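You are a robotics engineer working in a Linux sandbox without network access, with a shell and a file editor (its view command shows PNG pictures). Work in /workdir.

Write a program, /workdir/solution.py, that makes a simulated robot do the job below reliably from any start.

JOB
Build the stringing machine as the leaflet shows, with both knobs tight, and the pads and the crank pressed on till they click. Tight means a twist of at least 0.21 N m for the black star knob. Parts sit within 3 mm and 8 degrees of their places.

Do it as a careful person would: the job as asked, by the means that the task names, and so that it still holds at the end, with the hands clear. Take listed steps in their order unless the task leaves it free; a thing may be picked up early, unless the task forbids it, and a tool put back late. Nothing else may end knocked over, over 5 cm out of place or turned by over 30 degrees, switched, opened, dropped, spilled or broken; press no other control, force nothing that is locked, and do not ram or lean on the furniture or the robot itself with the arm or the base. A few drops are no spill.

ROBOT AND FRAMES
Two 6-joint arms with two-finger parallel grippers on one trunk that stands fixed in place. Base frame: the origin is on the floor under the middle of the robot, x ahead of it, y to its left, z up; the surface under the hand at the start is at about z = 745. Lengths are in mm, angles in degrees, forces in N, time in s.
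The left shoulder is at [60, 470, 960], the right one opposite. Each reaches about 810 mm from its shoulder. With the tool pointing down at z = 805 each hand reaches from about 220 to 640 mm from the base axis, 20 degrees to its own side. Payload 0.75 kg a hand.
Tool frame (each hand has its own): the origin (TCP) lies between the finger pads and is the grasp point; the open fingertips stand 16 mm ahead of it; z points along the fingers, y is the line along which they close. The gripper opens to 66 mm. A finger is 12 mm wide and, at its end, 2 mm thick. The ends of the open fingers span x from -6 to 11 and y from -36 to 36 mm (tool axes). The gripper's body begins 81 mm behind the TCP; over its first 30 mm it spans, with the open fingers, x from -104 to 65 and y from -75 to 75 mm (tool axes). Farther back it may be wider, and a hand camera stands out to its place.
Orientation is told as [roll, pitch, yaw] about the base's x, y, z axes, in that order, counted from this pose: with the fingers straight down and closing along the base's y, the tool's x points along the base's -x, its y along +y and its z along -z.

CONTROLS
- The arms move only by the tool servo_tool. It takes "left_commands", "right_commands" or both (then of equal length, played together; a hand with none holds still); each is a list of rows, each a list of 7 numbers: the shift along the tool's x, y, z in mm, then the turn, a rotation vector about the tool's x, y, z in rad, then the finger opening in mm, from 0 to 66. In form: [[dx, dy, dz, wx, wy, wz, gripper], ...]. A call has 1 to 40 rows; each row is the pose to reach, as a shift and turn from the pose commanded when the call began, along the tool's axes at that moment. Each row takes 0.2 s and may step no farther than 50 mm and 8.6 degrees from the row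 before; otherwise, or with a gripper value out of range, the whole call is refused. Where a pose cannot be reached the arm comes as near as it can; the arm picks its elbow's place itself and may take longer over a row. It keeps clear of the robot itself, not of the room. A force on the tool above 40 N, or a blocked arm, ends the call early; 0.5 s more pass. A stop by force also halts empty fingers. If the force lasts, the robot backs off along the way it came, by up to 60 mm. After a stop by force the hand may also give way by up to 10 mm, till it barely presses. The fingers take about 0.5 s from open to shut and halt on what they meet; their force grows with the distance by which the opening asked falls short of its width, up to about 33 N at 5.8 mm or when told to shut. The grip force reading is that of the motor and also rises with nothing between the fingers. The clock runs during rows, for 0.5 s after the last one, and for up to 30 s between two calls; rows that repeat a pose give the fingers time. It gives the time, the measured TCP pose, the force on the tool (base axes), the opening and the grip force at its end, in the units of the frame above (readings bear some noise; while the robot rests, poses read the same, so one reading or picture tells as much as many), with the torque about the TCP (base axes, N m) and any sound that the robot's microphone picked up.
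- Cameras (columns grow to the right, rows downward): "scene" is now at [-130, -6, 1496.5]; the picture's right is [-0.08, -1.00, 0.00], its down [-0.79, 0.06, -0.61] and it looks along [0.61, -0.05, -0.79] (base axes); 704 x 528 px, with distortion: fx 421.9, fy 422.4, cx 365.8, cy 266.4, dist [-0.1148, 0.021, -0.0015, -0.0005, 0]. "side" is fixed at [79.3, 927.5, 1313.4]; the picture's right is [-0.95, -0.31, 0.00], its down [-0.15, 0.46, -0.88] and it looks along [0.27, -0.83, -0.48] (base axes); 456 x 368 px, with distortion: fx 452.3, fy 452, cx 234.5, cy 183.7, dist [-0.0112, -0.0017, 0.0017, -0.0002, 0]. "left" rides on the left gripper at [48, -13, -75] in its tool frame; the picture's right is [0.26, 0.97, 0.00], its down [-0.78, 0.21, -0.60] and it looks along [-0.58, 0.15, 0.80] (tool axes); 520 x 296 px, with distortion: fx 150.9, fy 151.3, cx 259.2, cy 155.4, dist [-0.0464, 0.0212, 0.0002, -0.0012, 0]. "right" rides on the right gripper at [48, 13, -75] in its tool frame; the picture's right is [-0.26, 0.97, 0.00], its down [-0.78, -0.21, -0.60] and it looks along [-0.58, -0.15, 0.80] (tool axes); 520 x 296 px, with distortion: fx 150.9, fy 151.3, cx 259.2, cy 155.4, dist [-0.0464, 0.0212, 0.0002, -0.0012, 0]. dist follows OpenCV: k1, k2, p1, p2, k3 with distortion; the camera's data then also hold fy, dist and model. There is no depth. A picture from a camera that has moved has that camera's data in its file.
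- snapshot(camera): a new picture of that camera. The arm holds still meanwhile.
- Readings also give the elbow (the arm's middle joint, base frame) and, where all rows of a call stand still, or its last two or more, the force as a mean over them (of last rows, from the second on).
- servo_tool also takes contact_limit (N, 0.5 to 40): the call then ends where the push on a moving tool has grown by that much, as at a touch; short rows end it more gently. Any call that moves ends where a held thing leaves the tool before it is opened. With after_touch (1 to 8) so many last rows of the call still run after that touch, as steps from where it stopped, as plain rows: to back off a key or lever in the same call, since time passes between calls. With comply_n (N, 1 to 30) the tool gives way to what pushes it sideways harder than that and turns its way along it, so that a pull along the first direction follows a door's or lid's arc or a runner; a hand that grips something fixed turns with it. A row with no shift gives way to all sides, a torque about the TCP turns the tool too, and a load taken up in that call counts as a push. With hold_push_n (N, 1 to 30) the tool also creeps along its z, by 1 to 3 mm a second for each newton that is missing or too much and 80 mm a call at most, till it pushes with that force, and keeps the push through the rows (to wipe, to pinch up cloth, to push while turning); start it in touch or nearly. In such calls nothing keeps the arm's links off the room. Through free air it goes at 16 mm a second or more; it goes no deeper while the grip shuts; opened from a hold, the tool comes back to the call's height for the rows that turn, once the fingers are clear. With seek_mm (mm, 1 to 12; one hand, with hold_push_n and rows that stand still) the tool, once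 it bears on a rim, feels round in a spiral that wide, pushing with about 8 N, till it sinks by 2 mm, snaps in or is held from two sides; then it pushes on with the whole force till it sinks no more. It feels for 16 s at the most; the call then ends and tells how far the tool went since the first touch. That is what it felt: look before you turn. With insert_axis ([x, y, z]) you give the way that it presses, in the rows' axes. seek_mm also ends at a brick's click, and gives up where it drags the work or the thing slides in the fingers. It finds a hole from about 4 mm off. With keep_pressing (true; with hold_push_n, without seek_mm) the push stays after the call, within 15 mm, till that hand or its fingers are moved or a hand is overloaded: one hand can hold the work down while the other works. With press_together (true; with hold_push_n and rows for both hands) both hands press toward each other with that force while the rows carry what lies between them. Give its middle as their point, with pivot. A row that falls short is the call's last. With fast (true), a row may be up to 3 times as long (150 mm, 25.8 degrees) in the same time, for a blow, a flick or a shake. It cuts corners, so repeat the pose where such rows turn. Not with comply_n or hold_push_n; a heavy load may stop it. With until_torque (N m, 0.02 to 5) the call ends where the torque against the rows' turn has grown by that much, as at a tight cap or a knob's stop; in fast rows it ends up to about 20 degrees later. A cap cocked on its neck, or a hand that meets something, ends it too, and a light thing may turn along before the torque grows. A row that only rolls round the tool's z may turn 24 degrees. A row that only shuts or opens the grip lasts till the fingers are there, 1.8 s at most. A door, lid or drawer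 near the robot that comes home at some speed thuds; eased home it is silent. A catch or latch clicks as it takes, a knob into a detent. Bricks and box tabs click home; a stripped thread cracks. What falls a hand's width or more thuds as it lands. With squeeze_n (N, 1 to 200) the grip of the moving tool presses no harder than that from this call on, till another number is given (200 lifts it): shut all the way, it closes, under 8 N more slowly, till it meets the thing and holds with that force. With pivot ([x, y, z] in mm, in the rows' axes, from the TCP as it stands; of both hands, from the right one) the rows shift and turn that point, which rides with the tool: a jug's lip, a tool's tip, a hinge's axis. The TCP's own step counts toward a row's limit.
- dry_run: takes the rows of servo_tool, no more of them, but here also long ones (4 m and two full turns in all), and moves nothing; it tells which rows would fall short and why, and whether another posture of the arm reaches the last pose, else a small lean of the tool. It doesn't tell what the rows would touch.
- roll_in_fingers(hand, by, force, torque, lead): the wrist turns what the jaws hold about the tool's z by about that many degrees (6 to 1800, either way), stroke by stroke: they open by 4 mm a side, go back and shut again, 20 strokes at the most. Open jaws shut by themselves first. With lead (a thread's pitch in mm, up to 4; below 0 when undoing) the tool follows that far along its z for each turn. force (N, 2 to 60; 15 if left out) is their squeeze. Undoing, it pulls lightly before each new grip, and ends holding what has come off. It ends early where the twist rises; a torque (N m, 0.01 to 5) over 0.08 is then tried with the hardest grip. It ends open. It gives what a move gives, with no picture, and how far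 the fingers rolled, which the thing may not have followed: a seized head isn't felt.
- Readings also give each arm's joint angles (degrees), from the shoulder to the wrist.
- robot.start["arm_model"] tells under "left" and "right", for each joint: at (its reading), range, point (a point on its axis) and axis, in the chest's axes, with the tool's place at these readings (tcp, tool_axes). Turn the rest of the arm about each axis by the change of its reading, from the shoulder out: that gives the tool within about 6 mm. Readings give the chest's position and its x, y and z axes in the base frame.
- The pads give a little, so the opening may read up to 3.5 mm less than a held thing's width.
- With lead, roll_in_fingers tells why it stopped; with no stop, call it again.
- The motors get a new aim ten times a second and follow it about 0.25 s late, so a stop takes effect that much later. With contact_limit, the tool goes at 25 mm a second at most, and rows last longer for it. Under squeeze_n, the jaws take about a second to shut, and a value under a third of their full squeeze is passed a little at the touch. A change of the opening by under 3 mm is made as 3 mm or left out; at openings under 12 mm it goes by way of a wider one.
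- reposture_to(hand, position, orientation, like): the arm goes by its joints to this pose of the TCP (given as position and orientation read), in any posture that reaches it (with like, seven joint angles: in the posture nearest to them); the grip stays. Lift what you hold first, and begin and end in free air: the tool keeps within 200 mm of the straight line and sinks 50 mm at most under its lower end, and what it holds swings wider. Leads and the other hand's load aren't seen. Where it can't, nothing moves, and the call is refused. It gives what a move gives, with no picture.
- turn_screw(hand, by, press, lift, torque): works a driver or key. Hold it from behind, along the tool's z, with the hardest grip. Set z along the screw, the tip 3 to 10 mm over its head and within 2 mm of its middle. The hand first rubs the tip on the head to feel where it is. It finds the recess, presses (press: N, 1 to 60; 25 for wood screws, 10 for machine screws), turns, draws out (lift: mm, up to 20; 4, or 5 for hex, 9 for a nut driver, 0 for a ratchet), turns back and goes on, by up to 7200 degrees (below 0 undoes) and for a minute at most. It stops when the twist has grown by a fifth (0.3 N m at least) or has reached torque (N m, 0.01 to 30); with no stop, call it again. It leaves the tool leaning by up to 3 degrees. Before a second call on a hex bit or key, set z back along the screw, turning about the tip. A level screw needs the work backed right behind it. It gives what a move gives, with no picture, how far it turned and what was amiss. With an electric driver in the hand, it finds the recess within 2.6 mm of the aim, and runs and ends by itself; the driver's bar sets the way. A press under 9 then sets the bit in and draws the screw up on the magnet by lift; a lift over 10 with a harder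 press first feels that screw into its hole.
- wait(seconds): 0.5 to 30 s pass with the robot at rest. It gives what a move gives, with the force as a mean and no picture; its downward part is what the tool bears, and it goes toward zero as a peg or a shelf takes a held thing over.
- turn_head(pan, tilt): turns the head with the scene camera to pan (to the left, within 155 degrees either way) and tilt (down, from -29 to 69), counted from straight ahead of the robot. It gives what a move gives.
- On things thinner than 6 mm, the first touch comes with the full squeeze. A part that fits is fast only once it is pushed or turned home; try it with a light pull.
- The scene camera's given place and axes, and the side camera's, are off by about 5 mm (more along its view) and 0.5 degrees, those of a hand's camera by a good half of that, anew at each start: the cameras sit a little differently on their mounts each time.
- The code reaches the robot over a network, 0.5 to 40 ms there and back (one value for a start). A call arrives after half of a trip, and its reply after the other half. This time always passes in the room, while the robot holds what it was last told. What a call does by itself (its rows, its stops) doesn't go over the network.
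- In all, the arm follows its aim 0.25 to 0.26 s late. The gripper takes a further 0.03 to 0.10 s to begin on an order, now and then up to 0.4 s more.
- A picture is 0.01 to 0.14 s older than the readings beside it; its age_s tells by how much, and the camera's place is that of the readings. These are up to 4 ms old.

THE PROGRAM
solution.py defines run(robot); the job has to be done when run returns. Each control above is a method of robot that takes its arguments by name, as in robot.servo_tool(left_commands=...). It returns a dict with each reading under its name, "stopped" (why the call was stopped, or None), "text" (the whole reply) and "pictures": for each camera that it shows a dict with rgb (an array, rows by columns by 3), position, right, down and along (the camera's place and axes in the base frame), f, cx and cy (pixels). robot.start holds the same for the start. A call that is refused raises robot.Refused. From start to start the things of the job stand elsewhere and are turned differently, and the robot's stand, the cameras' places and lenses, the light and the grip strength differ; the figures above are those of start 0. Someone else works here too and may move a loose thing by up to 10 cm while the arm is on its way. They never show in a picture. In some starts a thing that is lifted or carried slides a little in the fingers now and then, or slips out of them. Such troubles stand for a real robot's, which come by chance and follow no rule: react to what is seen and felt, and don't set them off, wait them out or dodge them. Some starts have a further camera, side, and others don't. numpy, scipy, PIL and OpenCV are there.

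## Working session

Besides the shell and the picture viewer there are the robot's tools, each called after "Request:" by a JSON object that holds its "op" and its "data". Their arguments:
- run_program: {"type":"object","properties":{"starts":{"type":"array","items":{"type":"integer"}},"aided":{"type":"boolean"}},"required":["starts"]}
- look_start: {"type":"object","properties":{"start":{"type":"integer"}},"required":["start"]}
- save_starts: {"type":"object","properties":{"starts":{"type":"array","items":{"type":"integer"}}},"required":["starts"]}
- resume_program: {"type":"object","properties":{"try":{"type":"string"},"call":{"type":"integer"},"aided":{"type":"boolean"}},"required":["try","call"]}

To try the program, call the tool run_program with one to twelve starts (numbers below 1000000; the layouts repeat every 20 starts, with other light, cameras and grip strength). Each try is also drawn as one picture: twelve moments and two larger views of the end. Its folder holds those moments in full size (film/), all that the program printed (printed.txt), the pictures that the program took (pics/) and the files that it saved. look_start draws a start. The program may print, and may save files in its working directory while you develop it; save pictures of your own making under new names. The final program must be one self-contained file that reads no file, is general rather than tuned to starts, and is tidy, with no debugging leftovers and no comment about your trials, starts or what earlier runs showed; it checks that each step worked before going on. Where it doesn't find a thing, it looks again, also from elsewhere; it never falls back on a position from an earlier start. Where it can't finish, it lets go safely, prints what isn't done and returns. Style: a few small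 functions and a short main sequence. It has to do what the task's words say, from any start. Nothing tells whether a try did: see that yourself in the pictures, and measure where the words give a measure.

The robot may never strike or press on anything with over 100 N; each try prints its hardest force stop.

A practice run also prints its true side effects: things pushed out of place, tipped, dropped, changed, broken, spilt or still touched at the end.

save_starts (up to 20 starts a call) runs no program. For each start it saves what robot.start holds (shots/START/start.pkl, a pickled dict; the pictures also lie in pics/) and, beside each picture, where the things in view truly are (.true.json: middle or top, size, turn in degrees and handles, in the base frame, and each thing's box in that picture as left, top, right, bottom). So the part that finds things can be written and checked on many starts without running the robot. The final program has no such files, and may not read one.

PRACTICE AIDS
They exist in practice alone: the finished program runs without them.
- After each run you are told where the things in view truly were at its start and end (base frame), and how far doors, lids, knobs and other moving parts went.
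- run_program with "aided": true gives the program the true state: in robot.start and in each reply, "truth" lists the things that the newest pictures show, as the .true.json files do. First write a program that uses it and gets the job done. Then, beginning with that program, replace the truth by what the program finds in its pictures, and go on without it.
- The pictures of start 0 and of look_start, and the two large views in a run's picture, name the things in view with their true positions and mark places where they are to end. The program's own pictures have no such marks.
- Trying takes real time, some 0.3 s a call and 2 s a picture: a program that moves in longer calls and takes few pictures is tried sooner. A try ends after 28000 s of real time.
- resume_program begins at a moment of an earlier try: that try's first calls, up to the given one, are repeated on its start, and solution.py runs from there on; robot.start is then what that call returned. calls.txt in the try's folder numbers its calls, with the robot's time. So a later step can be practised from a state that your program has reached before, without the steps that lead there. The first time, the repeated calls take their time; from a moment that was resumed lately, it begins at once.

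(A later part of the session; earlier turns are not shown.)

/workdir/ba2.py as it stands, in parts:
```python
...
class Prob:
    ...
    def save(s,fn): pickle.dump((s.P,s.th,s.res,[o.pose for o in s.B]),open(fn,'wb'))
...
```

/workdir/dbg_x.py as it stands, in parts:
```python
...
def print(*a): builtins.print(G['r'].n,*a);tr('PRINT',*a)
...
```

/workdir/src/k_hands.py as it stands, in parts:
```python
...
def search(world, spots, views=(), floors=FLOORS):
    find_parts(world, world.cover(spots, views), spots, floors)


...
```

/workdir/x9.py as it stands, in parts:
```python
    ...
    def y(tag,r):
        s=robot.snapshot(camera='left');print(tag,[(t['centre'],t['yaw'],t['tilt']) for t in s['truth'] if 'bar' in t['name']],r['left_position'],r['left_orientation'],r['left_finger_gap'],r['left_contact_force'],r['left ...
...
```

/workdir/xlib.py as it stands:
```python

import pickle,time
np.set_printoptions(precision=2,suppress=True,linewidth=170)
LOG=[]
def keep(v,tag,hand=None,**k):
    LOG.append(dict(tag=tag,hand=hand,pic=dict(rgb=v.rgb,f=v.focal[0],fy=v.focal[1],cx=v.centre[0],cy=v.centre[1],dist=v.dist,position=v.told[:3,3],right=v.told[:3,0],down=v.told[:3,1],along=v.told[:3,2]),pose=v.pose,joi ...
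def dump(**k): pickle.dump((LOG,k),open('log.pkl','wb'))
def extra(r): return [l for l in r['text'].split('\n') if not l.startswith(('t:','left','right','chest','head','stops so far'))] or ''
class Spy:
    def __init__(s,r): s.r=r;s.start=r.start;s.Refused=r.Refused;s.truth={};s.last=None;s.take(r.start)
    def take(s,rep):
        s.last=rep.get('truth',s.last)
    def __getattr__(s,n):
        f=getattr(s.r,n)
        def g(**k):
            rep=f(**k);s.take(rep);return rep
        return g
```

Request:
{"op": "run_program", "data": {"starts": [106,107,108,109,110,112,113,114,115,116,117,118]}}

```text
start 106: the program ran to its end; ended at 3007 s after 1160 calls; force stops 0; side effects: none; picture: runs/054_start106/film.png
truly, at the start (base frame, mm): white bearing ring middle [294.0, 328.0, 759.0], turned -114.0 degrees; turntable bar middle [289.0, 34.0, 786.0], turned -87.0 degrees; yellow lock pin middle [391.0, 220.0, 766.0], turned -124.0 degrees; black tower middle [459.0, 419.0, 776.0], turned -94.0 degrees; support fork middle [587.0, 309.0, 765.0], turned 18.0 degrees; black tower middle [384.0, -423.0, 776.0], turned 11.0 degrees; support fork middle [576.0, -409.0, 765.0], turned 75.0 degrees; toothed wheel middle [347.0, -321.0, 759.0], turned 88.0 degrees; green string drum middle [442.0, -324.0, 771.0], turned 88.0 degrees; black star knob middle [425.0, 336.0, 765.0], turned 14.0 degrees; red side pad middle [296.0, 442.0, 754.0], turned -172.0 degrees; red side pad middle [326.0, 235.0, 764.0], turned 128.0 degrees; black star knob middle [453.0, -382.0, 765.0], turned -147.0 degrees; red side pad middle [305.0, -388.0, 764.0], turned 75.0 degrees; red side pad middle [252.0, -470.0, 754.0], turned -95.0 degrees; winding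 crank middle [314.0, -484.0, 761.0], turned -94.0 degrees
truly, at the end (base frame, mm): white bearing ring middle [486.0, 26.0, 785.0], turned -21.0 degrees; turntable bar middle [486.0, 26.0, 832.0], turned -90.0 degrees; yellow lock pin middle [486.0, -35.0, 804.0], turned -88.0 degrees; black tower middle [485.0, 175.0, 827.0], turned -90.0 degrees; support fork middle [485.0, 167.0, 861.0], turned -89.0 degrees; black tower middle [486.0, -124.0, 827.0], turned -90.0 degrees; support fork middle [486.0, -116.0, 861.0], turned 90.0 degrees; toothed wheel middle [486.0, -212.0, 829.0], turned 100.0 degrees; green string drum middle [486.0, -212.0, 851.0], turned 103.0 degrees; black star knob middle [485.0, 176.0, 871.0], turned 3.0 degrees; red side pad middle [556.0, 135.0, 870.0], turned -14.0 degrees; red side pad middle [416.0, 132.0, 870.0], turned 75.0 degrees; black star knob middle [486.0, -124.0, 871.0], turned 3.0 degrees; red side pad middle [556.0, -82.0, 870.0], turned -33.0 degrees; red side pad middle [416.0, -83.0, 870.0], turned -170.0 degrees; winding crank middle [486.0, -236.0, 889.0], turned -90.0 degrees
trying again: the bar slipped out of the left hand
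the stringing machine is built

start 107: the program ran to its end; ended at 2637 s after 1189 calls; force stops 2, the hardest at 40 N; side effects: none; picture: runs/054_start107/film.png
truly, at the start (base frame, mm): white bearing ring middle [438.0, 311.0, 760.0], turned 90.0 degrees; turntable bar middle [330.0, -8.0, 786.0], turned 95.0 degrees; yellow lock pin middle [410.0, 392.0, 775.0], turned -59.0 degrees; black tower middle [404.0, 490.0, 773.0], turned -44.0 degrees; support fork middle [565.0, 354.0, 765.0], turned -87.0 degrees; black tower middle [325.0, -392.0, 776.0], turned 176.0 degrees; support fork middle [588.0, -346.0, 765.0], turned 105.0 degrees; toothed wheel middle [337.0, -264.0, 759.0], turned 91.0 degrees; green string drum middle [432.0, -263.0, 771.0], turned 91.0 degrees; black star knob middle [286.0, 388.0, 765.0], turned 131.0 degrees; red side pad middle [377.0, 352.0, 764.0], turned 18.0 degrees; red side pad middle [346.0, 421.0, 764.0], turned 87.0 degrees; black star knob middle [458.0, -426.0, 765.0], turned -153.0 degrees; red side pad middle [253.0, -330.0, 754.0], turned -98.0 degrees; red side pad middle [249.0, -307.0, 754.0], turned 94.0 degrees; winding crank middle [392.0, -342.0, 764.0], turned -162.0 degrees
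truly, at the end (base frame, mm): white bearing ring middle [487.0, 75.0, 785.0], turned -74.0 degrees; turntable bar middle [486.0, 76.0, 832.0], turned 90.0 degrees; yellow lock pin middle [486.0, 16.0, 804.0], turned 75.0 degrees; black tower middle [486.0, 226.0, 827.0], turned -89.0 degrees; support fork middle [486.0, 217.0, 861.0], turned -89.0 degrees; black tower middle [487.0, -74.0, 827.0], turned 90.0 degrees; support fork middle [486.0, -65.0, 861.0], turned 90.0 degrees; toothed wheel middle [486.0, -161.0, 829.0], turned 86.0 degrees; green string drum middle [486.0, -162.0, 851.0], turned 87.0 degrees; black star knob middle [486.0, 226.0, 871.0], turned 124.0 degrees; red side pad middle [416.0, 183.0, 870.0], turned 100.0 degrees; red side pad middle [556.0, 185.0, 870.0], turned -29.0 degrees; black star knob middle [487.0, -74.0, 871.0], turned -176.0 degrees; red side pad middle [416.0, -32.0, 870.0], turned 106.0 degrees; red side pad middle [556.0, -32.0, 870.0], turned -32.0 degrees; winding crank middle [487.0, -186.0, 889.0], turned -89.0 degrees
the stringing machine is built

start 108: the program ran to its end; ended at 2556 s after 940 calls; force stops 1, the hardest at 40 N; side effects: none; picture: runs/054_start108/film.png
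truly, at the start (base frame, mm): white bearing ring middle [240.0, 342.0, 760.0], turned 173.0 degrees; turntable bar middle [268.0, -10.0, 786.0], turned -89.0 degrees; yellow lock pin middle [355.0, 286.0, 766.0], turned -125.0 degrees; black tower middle [389.0, 466.0, 776.0], turned 3.0 degrees; support fork middle [609.0, 403.0, 760.0], turned 149.0 degrees; black tower middle [389.0, -398.0, 776.0], turned 89.0 degrees; support fork middle [521.0, -298.0, 765.0], turned 94.0 degrees; toothed wheel middle [287.0, -257.0, 759.0], turned 89.0 degrees; green string drum middle [382.0, -259.0, 771.0], turned 89.0 degrees; black star knob middle [224.0, 427.0, 756.0], turned -140.0 degrees; red side pad middle [371.0, 382.0, 764.0], turned -158.0 degrees; red side pad middle [338.0, 381.0, 764.0], turned -97.0 degrees; black star knob middle [386.0, -330.0, 765.0], turned 89.0 degrees; red side pad middle [229.0, -280.0, 764.0], turned -165.0 degrees; red side pad middle [206.0, -429.0, 754.0], turned 114.0 degrees; winding crank middle [324.0, -326.0, 764.0], turned 9.0 degrees
truly, at the end (base frame, mm): white bearing ring middle [436.0, 75.0, 785.0], turned -75.0 degrees; turntable bar middle [436.0, 75.0, 832.0], turned -90.0 degrees; yellow lock pin middle [436.0, 15.0, 804.0], turned 179.0 degrees; black tower middle [435.0, 225.0, 827.0], turned 0.0 degrees; support fork middle [436.0, 216.0, 861.0], turned -90.0 degrees; black tower middle [437.0, -75.0, 827.0], turned 0.0 degrees; support fork middle [437.0, -66.0, 861.0], turned 90.0 degrees; toothed wheel middle [436.0, -163.0, 829.0], turned 89.0 degrees; green string drum middle [436.0, -162.0, 851.0], turned 111.0 degrees; black star knob middle [435.0, 225.0, 871.0], turned -115.0 degrees; red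 side pad middle [506.0, 184.0, 870.0], turned -146.0 degrees; red side pad middle [366.0, 183.0, 870.0], turned 2.0 degrees; black star knob middle [437.0, -75.0, 871.0], turned 125.0 degrees; red side pad middle [507.0, -32.0, 870.0], turned 136.0 degrees; red side pad middle [367.0, -33.0, 870.0], turned 16.0 degrees; winding crank middle [436.0, -186.0, 889.0], turned -89.0 degrees
the stringing machine is built

start 109: the program ran to its end; ended at 2612 s after 969 calls; force stops 0; side effects: none; picture: runs/054_start109/film.png
truly, at the start (base frame, mm): white bearing ring middle [460.0, 416.0, 760.0], turned 72.0 degrees; turntable bar middle [345.0, 8.0, 786.0], turned -96.0 degrees; yellow lock pin middle [414.0, 268.0, 755.0], turned 7.0 degrees; black tower middle [297.0, 464.0, 776.0], turned 99.0 degrees; support fork middle [613.0, 380.0, 765.0], turned 51.0 degrees; black tower middle [461.0, -403.0, 776.0], turned 15.0 degrees; support fork middle [569.0, -302.0, 765.0], turned -178.0 degrees; toothed wheel middle [369.0, -296.0, 759.0], turned -176.0 degrees; green string drum middle [436.0, -274.0, 771.0], turned 90.0 degrees; black star knob middle [295.0, 403.0, 765.0], turned 168.0 degrees; red side pad middle [380.0, 362.0, 764.0], turned -152.0 degrees; red side pad middle [457.0, 344.0, 764.0], turned 139.0 degrees; black star knob middle [441.0, -345.0, 765.0], turned 90.0 degrees; red side pad middle [287.0, -315.0, 764.0], turned -37.0 degrees; red side pad middle [347.0, -466.0, 755.0], turned 92.0 degrees; winding crank middle [374.0, -379.0, 774.0], turned -90.0 degrees
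truly, at the end (base frame, mm): white bearing ring middle [486.0, 75.0, 785.0], turned 34.0 degrees; turntable bar middle [486.0, 75.0, 832.0], turned -90.0 degrees; yellow lock pin middle [487.0, 15.0, 804.0], turned -88.0 degrees; black tower middle [486.0, 225.0, 827.0], turned 90.0 degrees; support fork middle [487.0, 216.0, 861.0], turned -90.0 degrees; black tower middle [486.0, -75.0, 827.0], turned -90.0 degrees; support fork middle [486.0, -66.0, 861.0], turned 90.0 degrees; toothed wheel middle [485.0, -162.0, 829.0], turned -160.0 degrees; green string drum middle [486.0, -162.0, 851.0], turned 109.0 degrees; black star knob middle [487.0, 225.0, 871.0], turned 120.0 degrees; red side pad middle [557.0, 182.0, 870.0], turned -123.0 degrees; red side pad middle [417.0, 183.0, 870.0], turned 116.0 degrees; black star knob middle [486.0, -75.0, 871.0], turned 61.0 degrees; red side pad middle [556.0, -33.0, 870.0], turned -96.0 degrees; red side pad middle [416.0, -33.0, 870.0], turned -11.0 degrees; winding crank middle [486.0, -187.0, 889.0], turned -90.0 degrees
trying again: the fingers closed to 0 mm on the pad
the stringing machine is built

start 110: the program ran to its end; ended at 2940 s after 1128 calls; force stops 0; side effects: none; picture: runs/054_start110/film.png
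truly, at the start (base frame, mm): white bearing ring middle [349.0, 379.0, 759.0], turned 9.0 degrees; turntable bar middle [256.0, -141.0, 786.0], turned -83.0 degrees; yellow lock pin middle [241.0, 287.0, 775.0], turned 154.0 degrees; black tower middle [417.0, 366.0, 776.0], turned -172.0 degrees; support fork middle [574.0, 233.0, 764.0], turned 94.0 degrees; black tower middle [400.0, -518.0, 776.0], turned 92.0 degrees; support fork middle [558.0, -487.0, 765.0], turned -100.0 degrees; toothed wheel middle [290.0, -384.0, 759.0], turned 92.0 degrees; green string drum middle [385.0, -380.0, 771.0], turned 92.0 degrees; black star knob middle [257.0, 340.0, 765.0], turned 179.0 degrees; red side pad middle [301.0, 152.0, 754.0], turned 2.0 degrees; red side pad middle [313.0, 293.0, 764.0], turned 111.0 degrees; black star knob middle [392.0, -451.0, 765.0], turned 92.0 degrees; red side pad middle [236.0, -385.0, 764.0], turned 34.0 degrees; red side pad middle [257.0, -544.0, 764.0], turned -135.0 degrees; winding crank middle [336.0, -495.0, 764.0], turned 84.0 degrees
truly, at the end (base frame, mm): white bearing ring middle [436.0, -24.0, 785.0], turned 157.0 degrees; turntable bar middle [437.0, -24.0, 832.0], turned -90.0 degrees; yellow lock pin middle [437.0, -85.0, 804.0], turned -58.0 degrees; black tower middle [436.0, 125.0, 827.0], turned -180.0 degrees; support fork middle [436.0, 117.0, 861.0], turned -90.0 degrees; black tower middle [438.0, -174.0, 827.0], turned 1.0 degrees; support fork middle [438.0, -165.0, 861.0], turned 90.0 degrees; toothed wheel middle [436.0, -261.0, 829.0], turned 97.0 degrees; green string drum middle [436.0, -262.0, 851.0], turned 104.0 degrees; black star knob middle [436.0, 126.0, 871.0], turned -116.0 degrees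; red side pad middle [367.0, 83.0, 870.0], turned 88.0 degrees; red side pad middle [507.0, 84.0, 870.0], turned -134.0 degrees; black star knob middle [438.0, -174.0, 871.0], turned 124.0 degrees; red side pad middle [508.0, -132.0, 870.0], turned -45.0 degrees; red side pad middle [368.0, -132.0, 870.0], turned 164.0 degrees; winding crank middle [436.0, -286.0, 889.0], turned -90.0 degrees
trying again: the crank slipped out of the right hand
trying again: the crank is no longer where it was
the stringing machine is built

start 112: the program ran to its end; ended at 2582 s after 903 calls; force stops 0; side effects: none; picture: runs/054_start112/film.png
truly, at the start (base frame, mm): white bearing ring middle [402.0, 203.0, 760.0], turned -149.0 degrees; turntable bar middle [314.0, -144.0, 786.0], turned -85.0 degrees; yellow lock pin middle [487.0, 234.0, 775.0], turned 81.0 degrees; black tower middle [398.0, 395.0, 772.0], turned -83.0 degrees; support fork middle [648.0, 294.0, 761.0], turned 61.0 degrees; black tower middle [446.0, -513.0, 776.0], turned 90.0 degrees; support fork middle [598.0, -522.0, 765.0], turned -25.0 degrees; toothed wheel middle [341.0, -374.0, 759.0], turned 90.0 degrees; green string drum middle [436.0, -374.0, 771.0], turned 90.0 degrees; black star knob middle [288.0, 192.0, 765.0], turned -78.0 degrees; red side pad middle [325.0, 252.0, 764.0], turned 121.0 degrees; red side pad middle [300.0, 344.0, 764.0], turned -127.0 degrees; black star knob middle [466.0, -447.0, 765.0], turned 60.0 degrees; red side pad middle [302.0, -566.0, 755.0], turned -140.0 degrees; red side pad middle [390.0, -323.0, 755.0], turned -82.0 degrees; winding crank middle [328.0, -468.0, 764.0], turned 35.0 degrees
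truly, at the end (base frame, mm): white bearing ring middle [486.0, -25.0, 785.0], turned -12.0 degrees; turntable bar middle [487.0, -24.0, 832.0], turned 89.0 degrees; yellow lock pin middle [486.0, -85.0, 804.0], turned 105.0 degrees; black tower middle [488.0, 126.0, 827.0], turned 0.0 degrees; support fork middle [488.0, 117.0, 861.0], turned -90.0 degrees; black tower middle [486.0, -174.0, 827.0], turned 89.0 degrees; support fork middle [486.0, -165.0, 861.0], turned 89.0 degrees; toothed wheel middle [486.0, -262.0, 829.0], turned 98.0 degrees; green string drum middle [486.0, -262.0, 851.0], turned 107.0 degrees; black star knob middle [488.0, 126.0, 871.0], turned 4.0 degrees; red side pad middle [417.0, 84.0, 870.0], turned -123.0 degrees; red side pad middle [557.0, 83.0, 870.0], turned 25.0 degrees; black star knob middle [485.0, -174.0, 871.0], turned 63.0 degrees; red side pad middle [416.0, -131.0, 870.0], turned 178.0 degrees; red side pad middle [556.0, -133.0, 870.0], turned 56.0 degrees; winding crank middle [486.0, -286.0, 889.0], turned -90.0 degrees
the stringing machine is built

start 113: the program ran to its end; ended at 2714 s after 1047 calls; force stops 0; side effects: none; picture: runs/054_start113/film.png
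truly, at the start (base frame, mm): white bearing ring middle [302.0, 381.0, 759.0], turned 6.0 degrees; turntable bar middle [239.0, -32.0, 786.0], turned 100.0 degrees; yellow lock pin middle [378.0, 340.0, 775.0], turned -11.0 degrees; black tower middle [207.0, 206.0, 772.0], turned 173.0 degrees; support fork middle [558.0, 262.0, 765.0], turned 110.0 degrees; black tower middle [394.0, -451.0, 776.0], turned 56.0 degrees; support fork middle [560.0, -502.0, 765.0], turned -99.0 degrees; toothed wheel middle [279.0, -381.0, 759.0], turned -54.0 degrees; green string drum middle [386.0, -374.0, 771.0], turned 90.0 degrees; black star knob middle [421.0, 286.0, 765.0], turned 64.0 degrees; red side pad middle [260.0, 255.0, 764.0], turned -45.0 degrees; red side pad middle [340.0, 315.0, 764.0], turned 10.0 degrees; black star knob middle [473.0, -387.0, 765.0], turned 161.0 degrees; red side pad middle [230.0, -561.0, 755.0], turned 148.0 degrees; red side pad middle [430.0, -313.0, 758.0], turned -90.0 degrees; winding crank middle [324.0, -479.0, 774.0], turned -90.0 degrees
truly, at the end (base frame, mm): white bearing ring middle [436.0, -25.0, 785.0], turned -132.0 degrees; turntable bar middle [436.0, -24.0, 832.0], turned 90.0 degrees; yellow lock pin middle [436.0, -84.0, 804.0], turned 1.0 degrees; black tower middle [437.0, 126.0, 827.0], turned -90.0 degrees; support fork middle [436.0, 116.0, 861.0], turned -91.0 degrees; black tower middle [435.0, -174.0, 827.0], turned 0.0 degrees; support fork middle [435.0, -165.0, 861.0], turned 89.0 degrees; toothed wheel middle [436.0, -262.0, 829.0], turned -51.0 degrees; green string drum middle [436.0, -262.0, 851.0], turned 101.0 degrees; black star knob middle [437.0, 126.0, 871.0], turned 62.0 degrees;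 red side pad middle [366.0, 84.0, 870.0], turned 99.0 degrees; red side pad middle [506.0, 83.0, 870.0], turned 149.0 degrees; black star knob middle [435.0, -174.0, 871.0], turned -178.0 degrees; red side pad middle [366.0, -131.0, 870.0], turned 24.0 degrees; red side pad middle [506.0, -133.0, 870.0], turned -21.0 degrees; winding crank middle [437.0, -286.0, 889.0], turned -89.0 degrees
trying again: the tower is no longer where it was
trying again: the pad is no longer where it was
the stringing machine is built

start 114: the program ran to its end; ended at 2699 s after 1002 calls; force stops 0; side effects: none; picture: runs/054_start114/film.png
truly, at the start (base frame, mm): white bearing ring middle [469.0, 192.0, 760.0], turned 158.0 degrees; turntable bar middle [338.0, -109.0, 786.0], turned 100.0 degrees; yellow lock pin middle [396.0, 317.0, 775.0], turned -127.0 degrees; black tower middle [292.0, 325.0, 776.0], turned 90.0 degrees; support fork middle [625.0, 330.0, 764.0], turned -66.0 degrees; black tower middle [460.0, -560.0, 776.0], turned 33.0 degrees; support fork middle [602.0, -483.0, 765.0], turned -85.0 degrees; toothed wheel middle [333.0, -422.0, 759.0], turned 91.0 degrees; green string drum middle [428.0, -419.0, 771.0], turned 91.0 degrees; black star knob middle [464.0, 313.0, 765.0], turned -138.0 degrees; red side pad middle [407.0, 251.0, 764.0], turned -141.0 degrees; red side pad middle [302.0, 187.0, 764.0], turned 128.0 degrees; black star knob middle [450.0, -504.0, 765.0], turned -174.0 degrees; red side pad middle [394.0, -616.0, 755.0], turned -16.0 degrees; red side pad middle [279.0, -575.0, 764.0], turned 119.0 degrees; winding crank middle [337.0, -503.0, 764.0], turned -106.0 degrees
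truly, at the end (base frame, mm): white bearing ring middle [487.0, -75.0, 785.0], turned 77.0 degrees; turntable bar middle [487.0, -75.0, 832.0], turned 90.0 degrees; yellow lock pin middle [487.0, -135.0, 804.0], turned 105.0 degrees; black tower middle [488.0, 75.0, 827.0], turned 180.0 degrees; support fork middle [488.0, 67.0, 861.0], turned -89.0 degrees; black tower middle [487.0, -225.0, 827.0], turned 89.0 degrees; support fork middle [487.0, -216.0, 861.0], turned 90.0 degrees; toothed wheel middle [486.0, -312.0, 829.0], turned 98.0 degrees; green string drum middle [486.0, -312.0, 851.0], turned 108.0 degrees; black star knob middle [488.0, 75.0, 871.0], turned -177.0 degrees; red side pad middle [558.0, 34.0, 870.0], turned 88.0 degrees; red side pad middle [418.0, 32.0, 870.0], turned -166.0 degrees; black star knob middle [486.0, -225.0, 871.0], turned -176.0 degrees; red side pad middle [417.0, -182.0, 870.0], turned -26.0 degrees; red side pad middle [557.0, -183.0, 870.0], turned -88.0 degrees; winding crank middle [486.0, -336.0, 889.0], turned -89.0 degrees
trying again: the crank is no longer where it was
the stringing machine is built

start 115: the program ran to its end; ended at 3179 s after 1236 calls; force stops 0; side effects: none; picture: runs/054_start115/film.png
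truly, at the start (base frame, mm): white bearing ring middle [479.0, 376.0, 760.0], turned 138.0 degrees; turntable bar middle [330.0, 30.0, 786.0], turned -92.0 degrees; yellow lock pin middle [382.0, 450.0, 775.0], turned -72.0 degrees; black tower middle [447.0, 488.0, 776.0], turned 46.0 degrees; support fork middle [652.0, 408.0, 764.0], turned 91.0 degrees; black tower middle [469.0, -302.0, 776.0], turned -84.0 degrees; support fork middle [611.0, -250.0, 765.0], turned 66.0 degrees; toothed wheel middle [365.0, -236.0, 759.0], turned 90.0 degrees; green string drum middle [460.0, -236.0, 771.0], turned 90.0 degrees; black star knob middle [327.0, 452.0, 765.0], turned 154.0 degrees; red side pad middle [400.0, 400.0, 764.0], turned 0.0 degrees; red side pad middle [275.0, 520.0, 754.0], turned 94.0 degrees; black star knob middle [536.0, -373.0, 765.0], turned 14.0 degrees; red side pad middle [285.0, -370.0, 754.0], turned 84.0 degrees; red side pad middle [288.0, -268.0, 754.0], turned -86.0 degrees; winding crank middle [416.0, -373.0, 764.0], turned 70.0 degrees
truly, at the end (base frame, mm): white bearing ring middle [487.0, 125.0, 785.0], turned 113.0 degrees; turntable bar middle [487.0, 125.0, 832.0], turned -90.0 degrees; yellow lock pin middle [487.0, 66.0, 804.0], turned 177.0 degrees; black tower middle [486.0, 275.0, 827.0], turned 0.0 degrees; support fork middle [486.0, 267.0, 861.0], turned -90.0 degrees; black tower middle [487.0, -25.0, 827.0], turned -180.0 degrees; support fork middle [487.0, -17.0, 861.0], turned 90.0 degrees; toothed wheel middle [486.0, -112.0, 829.0], turned -28.0 degrees; green string drum middle [486.0, -112.0, 851.0], turned -27.0 degrees; black star knob middle [487.0, 275.0, 871.0], turned 126.0 degrees; red side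 pad middle [416.0, 233.0, 870.0], turned -35.0 degrees; red side pad middle [556.0, 234.0, 870.0], turned 104.0 degrees; black star knob middle [487.0, -25.0, 871.0], turned 62.0 degrees; red side pad middle [417.0, 16.0, 870.0], turned 70.0 degrees; red side pad middle [557.0, 17.0, 870.0], turned 90.0 degrees; winding crank middle [486.0, -136.0, 889.0], turned -90.0 degrees
trying again: the fingers closed to 0 mm on the pad
the stringing machine is built

start 116: the program ran to its end; ended at 2867 s after 1128 calls; force stops 0; side effects: none; picture: runs/054_start116/film.png
truly, at the start (base frame, mm): white bearing ring middle [358.0, 191.0, 760.0], turned 46.0 degrees; turntable bar middle [246.0, -67.0, 786.0], turned -94.0 degrees; yellow lock pin middle [238.0, 234.0, 775.0], turned -86.0 degrees; black tower middle [247.0, 289.0, 776.0], turned 20.0 degrees; support fork middle [524.0, 262.0, 765.0], turned 118.0 degrees; black tower middle [417.0, -509.0, 776.0], turned 88.0 degrees; support fork middle [557.0, -522.0, 765.0], turned -50.0 degrees; toothed wheel middle [316.0, -367.0, 759.0], turned 88.0 degrees; green string drum middle [411.0, -370.0, 771.0], turned 88.0 degrees; black star knob middle [367.0, 265.0, 765.0], turned -112.0 degrees; red side pad middle [472.0, 404.0, 755.0], turned -111.0 degrees; red side pad middle [335.0, 334.0, 764.0], turned -75.0 degrees; black star knob middle [414.0, -441.0, 765.0], turned 88.0 degrees; red side pad middle [353.0, -311.0, 754.0], turned 178.0 degrees; red side pad middle [261.0, -564.0, 754.0], turned -7.0 degrees; winding crank middle [330.0, -485.0, 764.0], turned 84.0 degrees
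truly, at the end (base frame, mm): white bearing ring middle [437.0, -24.0, 785.0], turned -121.0 degrees; turntable bar middle [437.0, -24.0, 832.0], turned 90.0 degrees; yellow lock pin middle [436.0, -85.0, 804.0], turned 105.0 degrees; black tower middle [437.0, 125.0, 827.0], turned 90.0 degrees; support fork middle [438.0, 116.0, 861.0], turned -90.0 degrees; black tower middle [437.0, -174.0, 827.0], turned 0.0 degrees; support fork middle [437.0, -166.0, 861.0], turned 90.0 degrees; toothed wheel middle [435.0, -262.0, 829.0], turned 88.0 degrees; green string drum middle [436.0, -262.0, 851.0], turned 105.0 degrees; black star knob middle [437.0, 126.0, 871.0], turned 4.0 degrees; red side pad middle [508.0, 83.0, 870.0], turned 2.0 degrees; red side pad middle [368.0, 83.0, 870.0], turned 33.0 degrees; black star knob middle [437.0, -174.0, 871.0], turned 66.0 degrees; red side pad middle [507.0, -132.0, 870.0], turned 119.0 degrees; red side pad middle [367.0, -133.0, 870.0], turned 106.0 degrees; winding crank middle [437.0, -287.0, 889.0], turned -89.0 degrees
trying again: the pad doesn't go on
the stringing machine is built

start 117: the program ran to its end; ended at 3062 s after 1161 calls; force stops 0; side effects: none; picture: runs/054_start117/film.png
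truly, at the start (base frame, mm): white bearing ring middle [474.0, 244.0, 760.0], turned 74.0 degrees; turntable bar middle [327.0, -81.0, 786.0], turned -83.0 degrees; yellow lock pin middle [403.0, 275.0, 775.0], turned 178.0 degrees; black tower middle [418.0, 447.0, 772.0], turned 73.0 degrees; support fork middle [646.0, 380.0, 761.0], turned -119.0 degrees; black tower middle [453.0, -487.0, 776.0], turned 87.0 degrees; support fork middle [611.0, -453.0, 765.0], turned 65.0 degrees; toothed wheel middle [341.0, -347.0, 759.0], turned 12.0 degrees; green string drum middle [445.0, -342.0, 771.0], turned 83.0 degrees; black star knob middle [299.0, 284.0, 765.0], turned -173.0 degrees; red side pad middle [324.0, 434.0, 755.0], turned 23.0 degrees; red side pad middle [272.0, 434.0, 754.0], turned -139.0 degrees; black star knob middle [470.0, -416.0, 765.0], turned 14.0 degrees; red side pad middle [353.0, -525.0, 754.0], turned -175.0 degrees; red side pad middle [261.0, -340.0, 754.0], turned 89.0 degrees; winding crank middle [371.0, -439.0, 774.0], turned -97.0 degrees
truly, at the end (base frame, mm): white bearing ring middle [485.0, 25.0, 785.0], turned 20.0 degrees; turntable bar middle [486.0, 25.0, 832.0], turned -91.0 degrees; yellow lock pin middle [486.0, -35.0, 804.0], turned -26.0 degrees; black tower middle [487.0, 175.0, 827.0], turned 90.0 degrees; support fork middle [487.0, 166.0, 861.0], turned -90.0 degrees; black tower middle [485.0, -126.0, 827.0], turned 0.0 degrees; support fork middle [485.0, -117.0, 861.0], turned 90.0 degrees; toothed wheel middle [486.0, -212.0, 829.0], turned 11.0 degrees; green string drum middle [487.0, -212.0, 851.0], turned 100.0 degrees; black star knob middle [487.0, 175.0, 871.0], turned -177.0 degrees;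 red side pad middle [417.0, 133.0, 870.0], turned -167.0 degrees; red side pad middle [557.0, 133.0, 870.0], turned -16.0 degrees; black star knob middle [484.0, -125.0, 871.0], turned 61.0 degrees; red side pad middle [415.0, -83.0, 870.0], turned -35.0 degrees; red side pad middle [555.0, -84.0, 870.0], turned 75.0 degrees; winding crank middle [487.0, -236.0, 889.0], turned -89.0 degrees
the stringing machine is built

start 118: the program ran to its end; ended at 2990 s after 1097 calls; force stops 0; side effects: none; picture: runs/054_start118/film.png
truly, at the start (base frame, mm): white bearing ring middle [463.0, 257.0, 760.0], turned 92.0 degrees; turntable bar middle [347.0, -5.0, 786.0], turned 78.0 degrees; yellow lock pin middle [487.0, 315.0, 775.0], turned -158.0 degrees; black tower middle [290.0, 237.0, 773.0], turned -43.0 degrees; support fork middle [661.0, 390.0, 761.0], turned -137.0 degrees; black tower middle [440.0, -474.0, 776.0], turned 169.0 degrees; support fork middle [541.0, -445.0, 765.0], turned -9.0 degrees; toothed wheel middle [338.0, -365.0, 759.0], turned 174.0 degrees; green string drum middle [414.0, -348.0, 771.0], turned 96.0 degrees; black star knob middle [475.0, 376.0, 765.0], turned -21.0 degrees; red side pad middle [402.0, 369.0, 764.0], turned -73.0 degrees; red side pad middle [365.0, 297.0, 764.0], turned 160.0 degrees; black star knob middle [430.0, -398.0, 765.0], turned 177.0 degrees; red side pad middle [305.0, -502.0, 764.0], turned 96.0 degrees; red side pad middle [273.0, -295.0, 755.0], turned -26.0 degrees; winding crank middle [364.0, -459.0, 774.0], turned -84.0 degrees
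truly, at the end (base frame, mm): white bearing ring middle [486.0, 26.0, 785.0], turned 26.0 degrees; turntable bar middle [487.0, 26.0, 832.0], turned 90.0 degrees; yellow lock pin middle [486.0, -35.0, 804.0], turned 135.0 degrees; black tower middle [485.0, 176.0, 827.0], turned 91.0 degrees; support fork middle [485.0, 166.0, 861.0], turned -89.0 degrees; black tower middle [487.0, -124.0, 827.0], turned 90.0 degrees; support fork middle [487.0, -116.0, 861.0], turned 90.0 degrees; toothed wheel middle [487.0, -212.0, 829.0], turned 172.0 degrees; green string drum middle [486.0, -212.0, 851.0], turned 104.0 degrees; black star knob middle [486.0, 176.0, 871.0], turned -57.0 degrees; red side pad middle [556.0, 134.0, 870.0], turned -172.0 degrees; red side pad middle [416.0, 132.0, 870.0], turned 108.0 degrees; black star knob middle [488.0, -124.0, 871.0], turned -58.0 degrees; red side pad middle [417.0, -83.0, 870.0], turned 38.0 degrees; red side pad middle [557.0, -82.0, 870.0], turned -109.0 degrees; winding crank middle [486.0, -236.0, 889.0], turned -89.0 degrees
trying again: the wheel slipped out of the right hand
the stringing machine is built
```

```bash
cd /workdir; cp solution.py sol_054.py; ls runs/054_start109; head -5 runs/054_start109/calls.txt; grep -h -B3 -A0 " tighten" runs/053_start10[45]/trace.txt | cut -c1-200
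```

```text
calls.txt
film
film.png
pics
printed.txt
solution.py
1 2.5 s reposture_to
2 5.2 s reposture_to
3 6.3 s turn_head
4 6.3 s snapshot
5 14.6 s servo_tool
557/1465   bear right 18.0 F[ 8.   6.5 23.3]
715/1922    > stop 8 (left hand): the torque grew by the amount asked; 
716/1924   bear right 18.0 F[-4.4 -4.  17.5]
726/1933  tighten True h 0.0 M 0.63 gap 26.6 angle 59
--
772/2058 gauge knob 7.4 [ 0.2 -0.1  7.4  0.   0.   0.2] m 0.66 T[-0.2  0.1  0.6] y91 t0
772/2058 strokes 120 15
856/2349    > stop 4 (right hand): the torque grew by the amount asked; 
864/2356  tighten True h 0.0 M 0.63 gap 26.9 angle 27
--
336/979   bear right 18.0 F[-3.1 -2.4 24.7]
389/1204    > stop 29 (left hand): the torque grew by the amount asked; 
390/1205   bear right 18.0 F[ 0.7  1.5 19.4]
398/1213  tighten True h 0.1 M 0.66 gap 26.6 angle 179
--
459/1386   bear left 18.0 F[ 1.  -2.1 26.8]
518/1607    > stop 3 (right hand): the torque grew by the amount asked; 
519/1609   bear left 18.0 F[ 0.3 -2.6 20.3]
523/1612  tighten True h 0.0 M 0.64 gap 26.9 angle 16
```

```bash
cd /workdir && python3 - <<'EOF'
from PIL import Image
import glob
fs=sorted(glob.glob('runs/054_start*/film.png'))
ls=sorted(glob.glob('runs/054_start106/film/*'));print(ls)
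W=Image.new('RGB',(1500,4*330))
for i,f in enumerate(fs):
    l=sorted(glob.glob(f.replace('film.png','film/*')))
    l=[x for x in l if 'scene' in x or True]
    im=Image.open(l[-1]);
    if i==0: print(im.size,l[-1])
    w,h=im.size
    W.paste(im.crop((int(w*.17),int(h*.15),int(w*.9),int(h*.65))).resize((500,330)),((i%3)*500,(i//3)*330))
W.save('v/ends054.png')
EOF
```

```text
['runs/054_start106/film/00_0s.png', 'runs/054_start106/film/01_58s.png', 'runs/054_start106/film/02_143s.png', 'runs/054_start106/film/03_276s.png', 'runs/054_start106/film/04_435s.png', 'runs/054_start106/film/05_674s.png', 'runs/054_start106/film/06_1042s.png', 'runs/054_start106/film/07_1299s.png', 'runs/054_start106/film/08_1605s.png', 'runs/054_start106/film/09_1983s.png', 'runs/054_start106/film/10_2568s.png', 'runs/054_start106/film/11_3007s.png']
(640, 400) runs/054_start106/film/11_3007s.png
```

View /workdir/v/ends054.png

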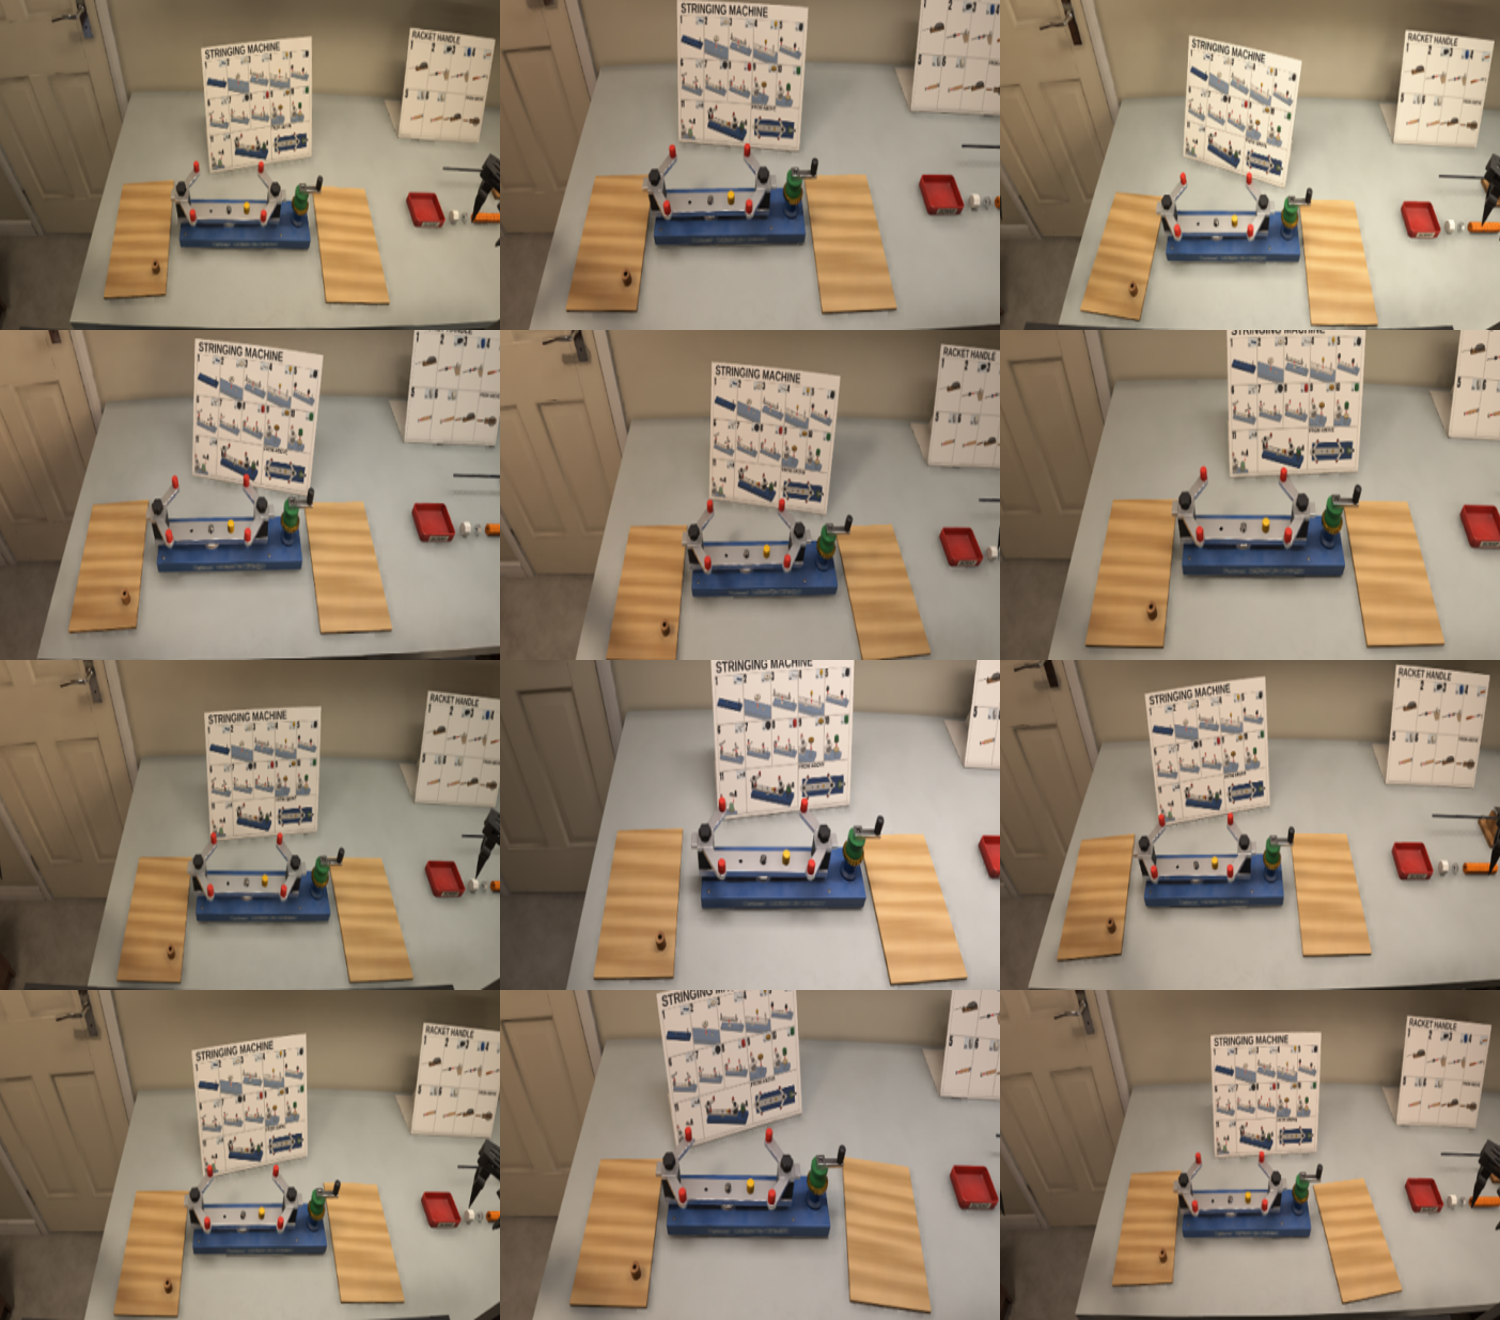

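```bash
cd /workdir && python3 - <<'EOF'
import glob,re,numpy as np
M=[]
for r in sorted(glob.glob('runs/05[1-3]_*')):
    for l in open(r+'/trace.txt'):
        m=re.search(r'tighten (\w+) h (\S+) M (\S+) gap (\S+)',l)
        if m: M.append((m[1]=='True',float(m[2]),float(m[3]),float(m[4])))
M=np.array(M);print(len(M),M[:,0].sum());print(np.percentile(M[M[:,0]>0],[0,5,50,95,100],axis=0))
print(M[M[:,0]==0])
import collections
c=collections.Counter()
for r in sorted(glob.glob('runs/05[1-3]_*')):
    for l in open(r+'/trace.txt'):
        for m in re.findall(r'heard: ([a-z ,]+)',l): c[m.strip()]+=1
print(c)
EOF
```

```text
58 54.0
[[ 1.    0.    0.63 26.5 ]
 [ 1.    0.    0.63 26.6 ]
 [ 1.    0.    0.66 26.9 ]
 [ 1.    0.57  0.71 27.1 ]
 [ 1.    0.9   0.74 29.8 ]]
[[ 0.    0.4   0.45 30.9 ]
 [ 0.    0.    0.11 27.9 ]
 [ 0.    0.    0.61 26.6 ]
 [ 0.    0.    0.39 30.8 ]]
Counter({'snap': 133, 'thud stop': 1})
```

```bash
cd /workdir && python3 - <<'EOF'
import glob,re,numpy as np
R=[]
for r in sorted(glob.glob('runs/05[1-3]_*')):
    ys=[];M=None
    for l in open(r+'/trace.txt'):
        if '=====' in l:
            if len(ys)>=2 and M: R.append((ys[0],ys[-1],M,len(ys)))
            ys=[];M=None
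        m=re.search(r'gauge knob .* y(-?\d+) t',l)
        if m: ys.append(int(m[1]))
        m=re.search(r'tighten True h (\S+) M (\S+) gap (\S+)',l)
        if m: M=float(m[2])
R=np.array(R)
a=R[:,0]%60;b=(R[:,1]+30)%60-30
print(len(R));print('start mod 60',a.mean(),a.std(),a.min(),a.max());print('end',b.mean(),b.std(),b.min(),b.max());d=(R[:,0]-R[:,1])%360;print('turned mod 360',np.sort(d));print(np.corrcoef([a,b,R[:,2]]).round(2))
EOF
grep -n "def " x6lib.py x5lib.py xlib.py | head -40; cat x9.py | head -40
```

```text
54
start mod 60 29.12962962962963 1.7325457216594902 26.0 39.0
end 1.8518518518518519 2.2641113652708036 -3.0 11.0
turned mod 360 [21. 24. 24. 25. 25. 25. 25. 25. 25. 26. 26. 26. 26. 26. 26. 26. 26. 26.
 26. 27. 27. 27. 27. 27. 27. 27. 27. 27. 27. 28. 28. 28. 28. 28. 28. 28.
 28. 28. 29. 29. 29. 29. 29. 29. 29. 29. 29. 29. 30. 30. 30. 30. 30. 32.]
[[ 1.    0.56  0.2 ]
 [ 0.56  1.   -0.17]
 [ 0.2  -0.17  1.  ]]
x6lib.py:1:def poke(world,arm,spot,keep_off=()):
x6lib.py:23:def hold_down(w,worker,tool):
x6lib.py:28:def let_up(w):
x6lib.py:30:def sight(w,a,parent,place):
x6lib.py:38:def bring(w,name,parent,place,entry,hold=True):
x6lib.py:44:def lower(a,tool,entries):
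x6lib.py:49:def let_go(w,a,part,parent,place,width,entry,key):
x5lib.py:1:def resume(robot,fn,built):
x5lib.py:8:    def add(key,name,parent,rel,sure):
x5lib.py:18:def tr(robot,*names): return [(t['name'][-3:],[int(c) for c in t['centre']],int(t['yaw']),t['tilt']) for t in truth_of(robot) if NAMES.get(t['name']) in names and t['centre'][2]>780]
x5lib.py:19:def rel(p): return gap_between(inverse(p.parent.pose)@p.pose,p.guess)*[1,1,1,57.3,57.3,57.3]
x5lib.py:20:def measure(w,v,held=None):
xlib.py:5:def keep(v,tag,hand=None,**k):
xlib.py:7:def dump(**k): pickle.dump((LOG,k),open('log.pkl','wb'))
xlib.py:8:def extra(r): return [l for l in r['text'].split('\n') if not l.startswith(('t:','left','right','chest','head','stops so far'))] or ''
xlib.py:10:    def __init__(s,r): s.r=r;s.start=r.start;s.Refused=r.Refused;s.truth={};s.last=None;s.take(r.start)
xlib.py:11:    def take(s,rep):
xlib.py:13:    def __getattr__(s,n):
xlib.py:15:        def g(**k):

def run(robot):
    def y(tag,r):
        s=robot.snapshot(camera='left');print(tag,[(t['centre'],t['yaw'],t['tilt']) for t in s['truth'] if 'bar' in t['name']],r['left_position'],r['left_orientation'],r['left_finger_gap'],r['left_contact_force'],r['left_ft_torque'])
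    y('held',robot.start)
    y('open',robot.servo_tool(left_commands=[[0,0,0,0,0,0,59]]*2))
    y('wait',robot.wait(seconds=1))
    y('up9',robot.servo_tool(left_commands=[[0,0,-k*3,0,0,0,59] for k in range(1,4)]))
    y('up27',robot.servo_tool(left_commands=[[0,0,-k*6,0,0,0,59] for k in range(1,4)]))
```

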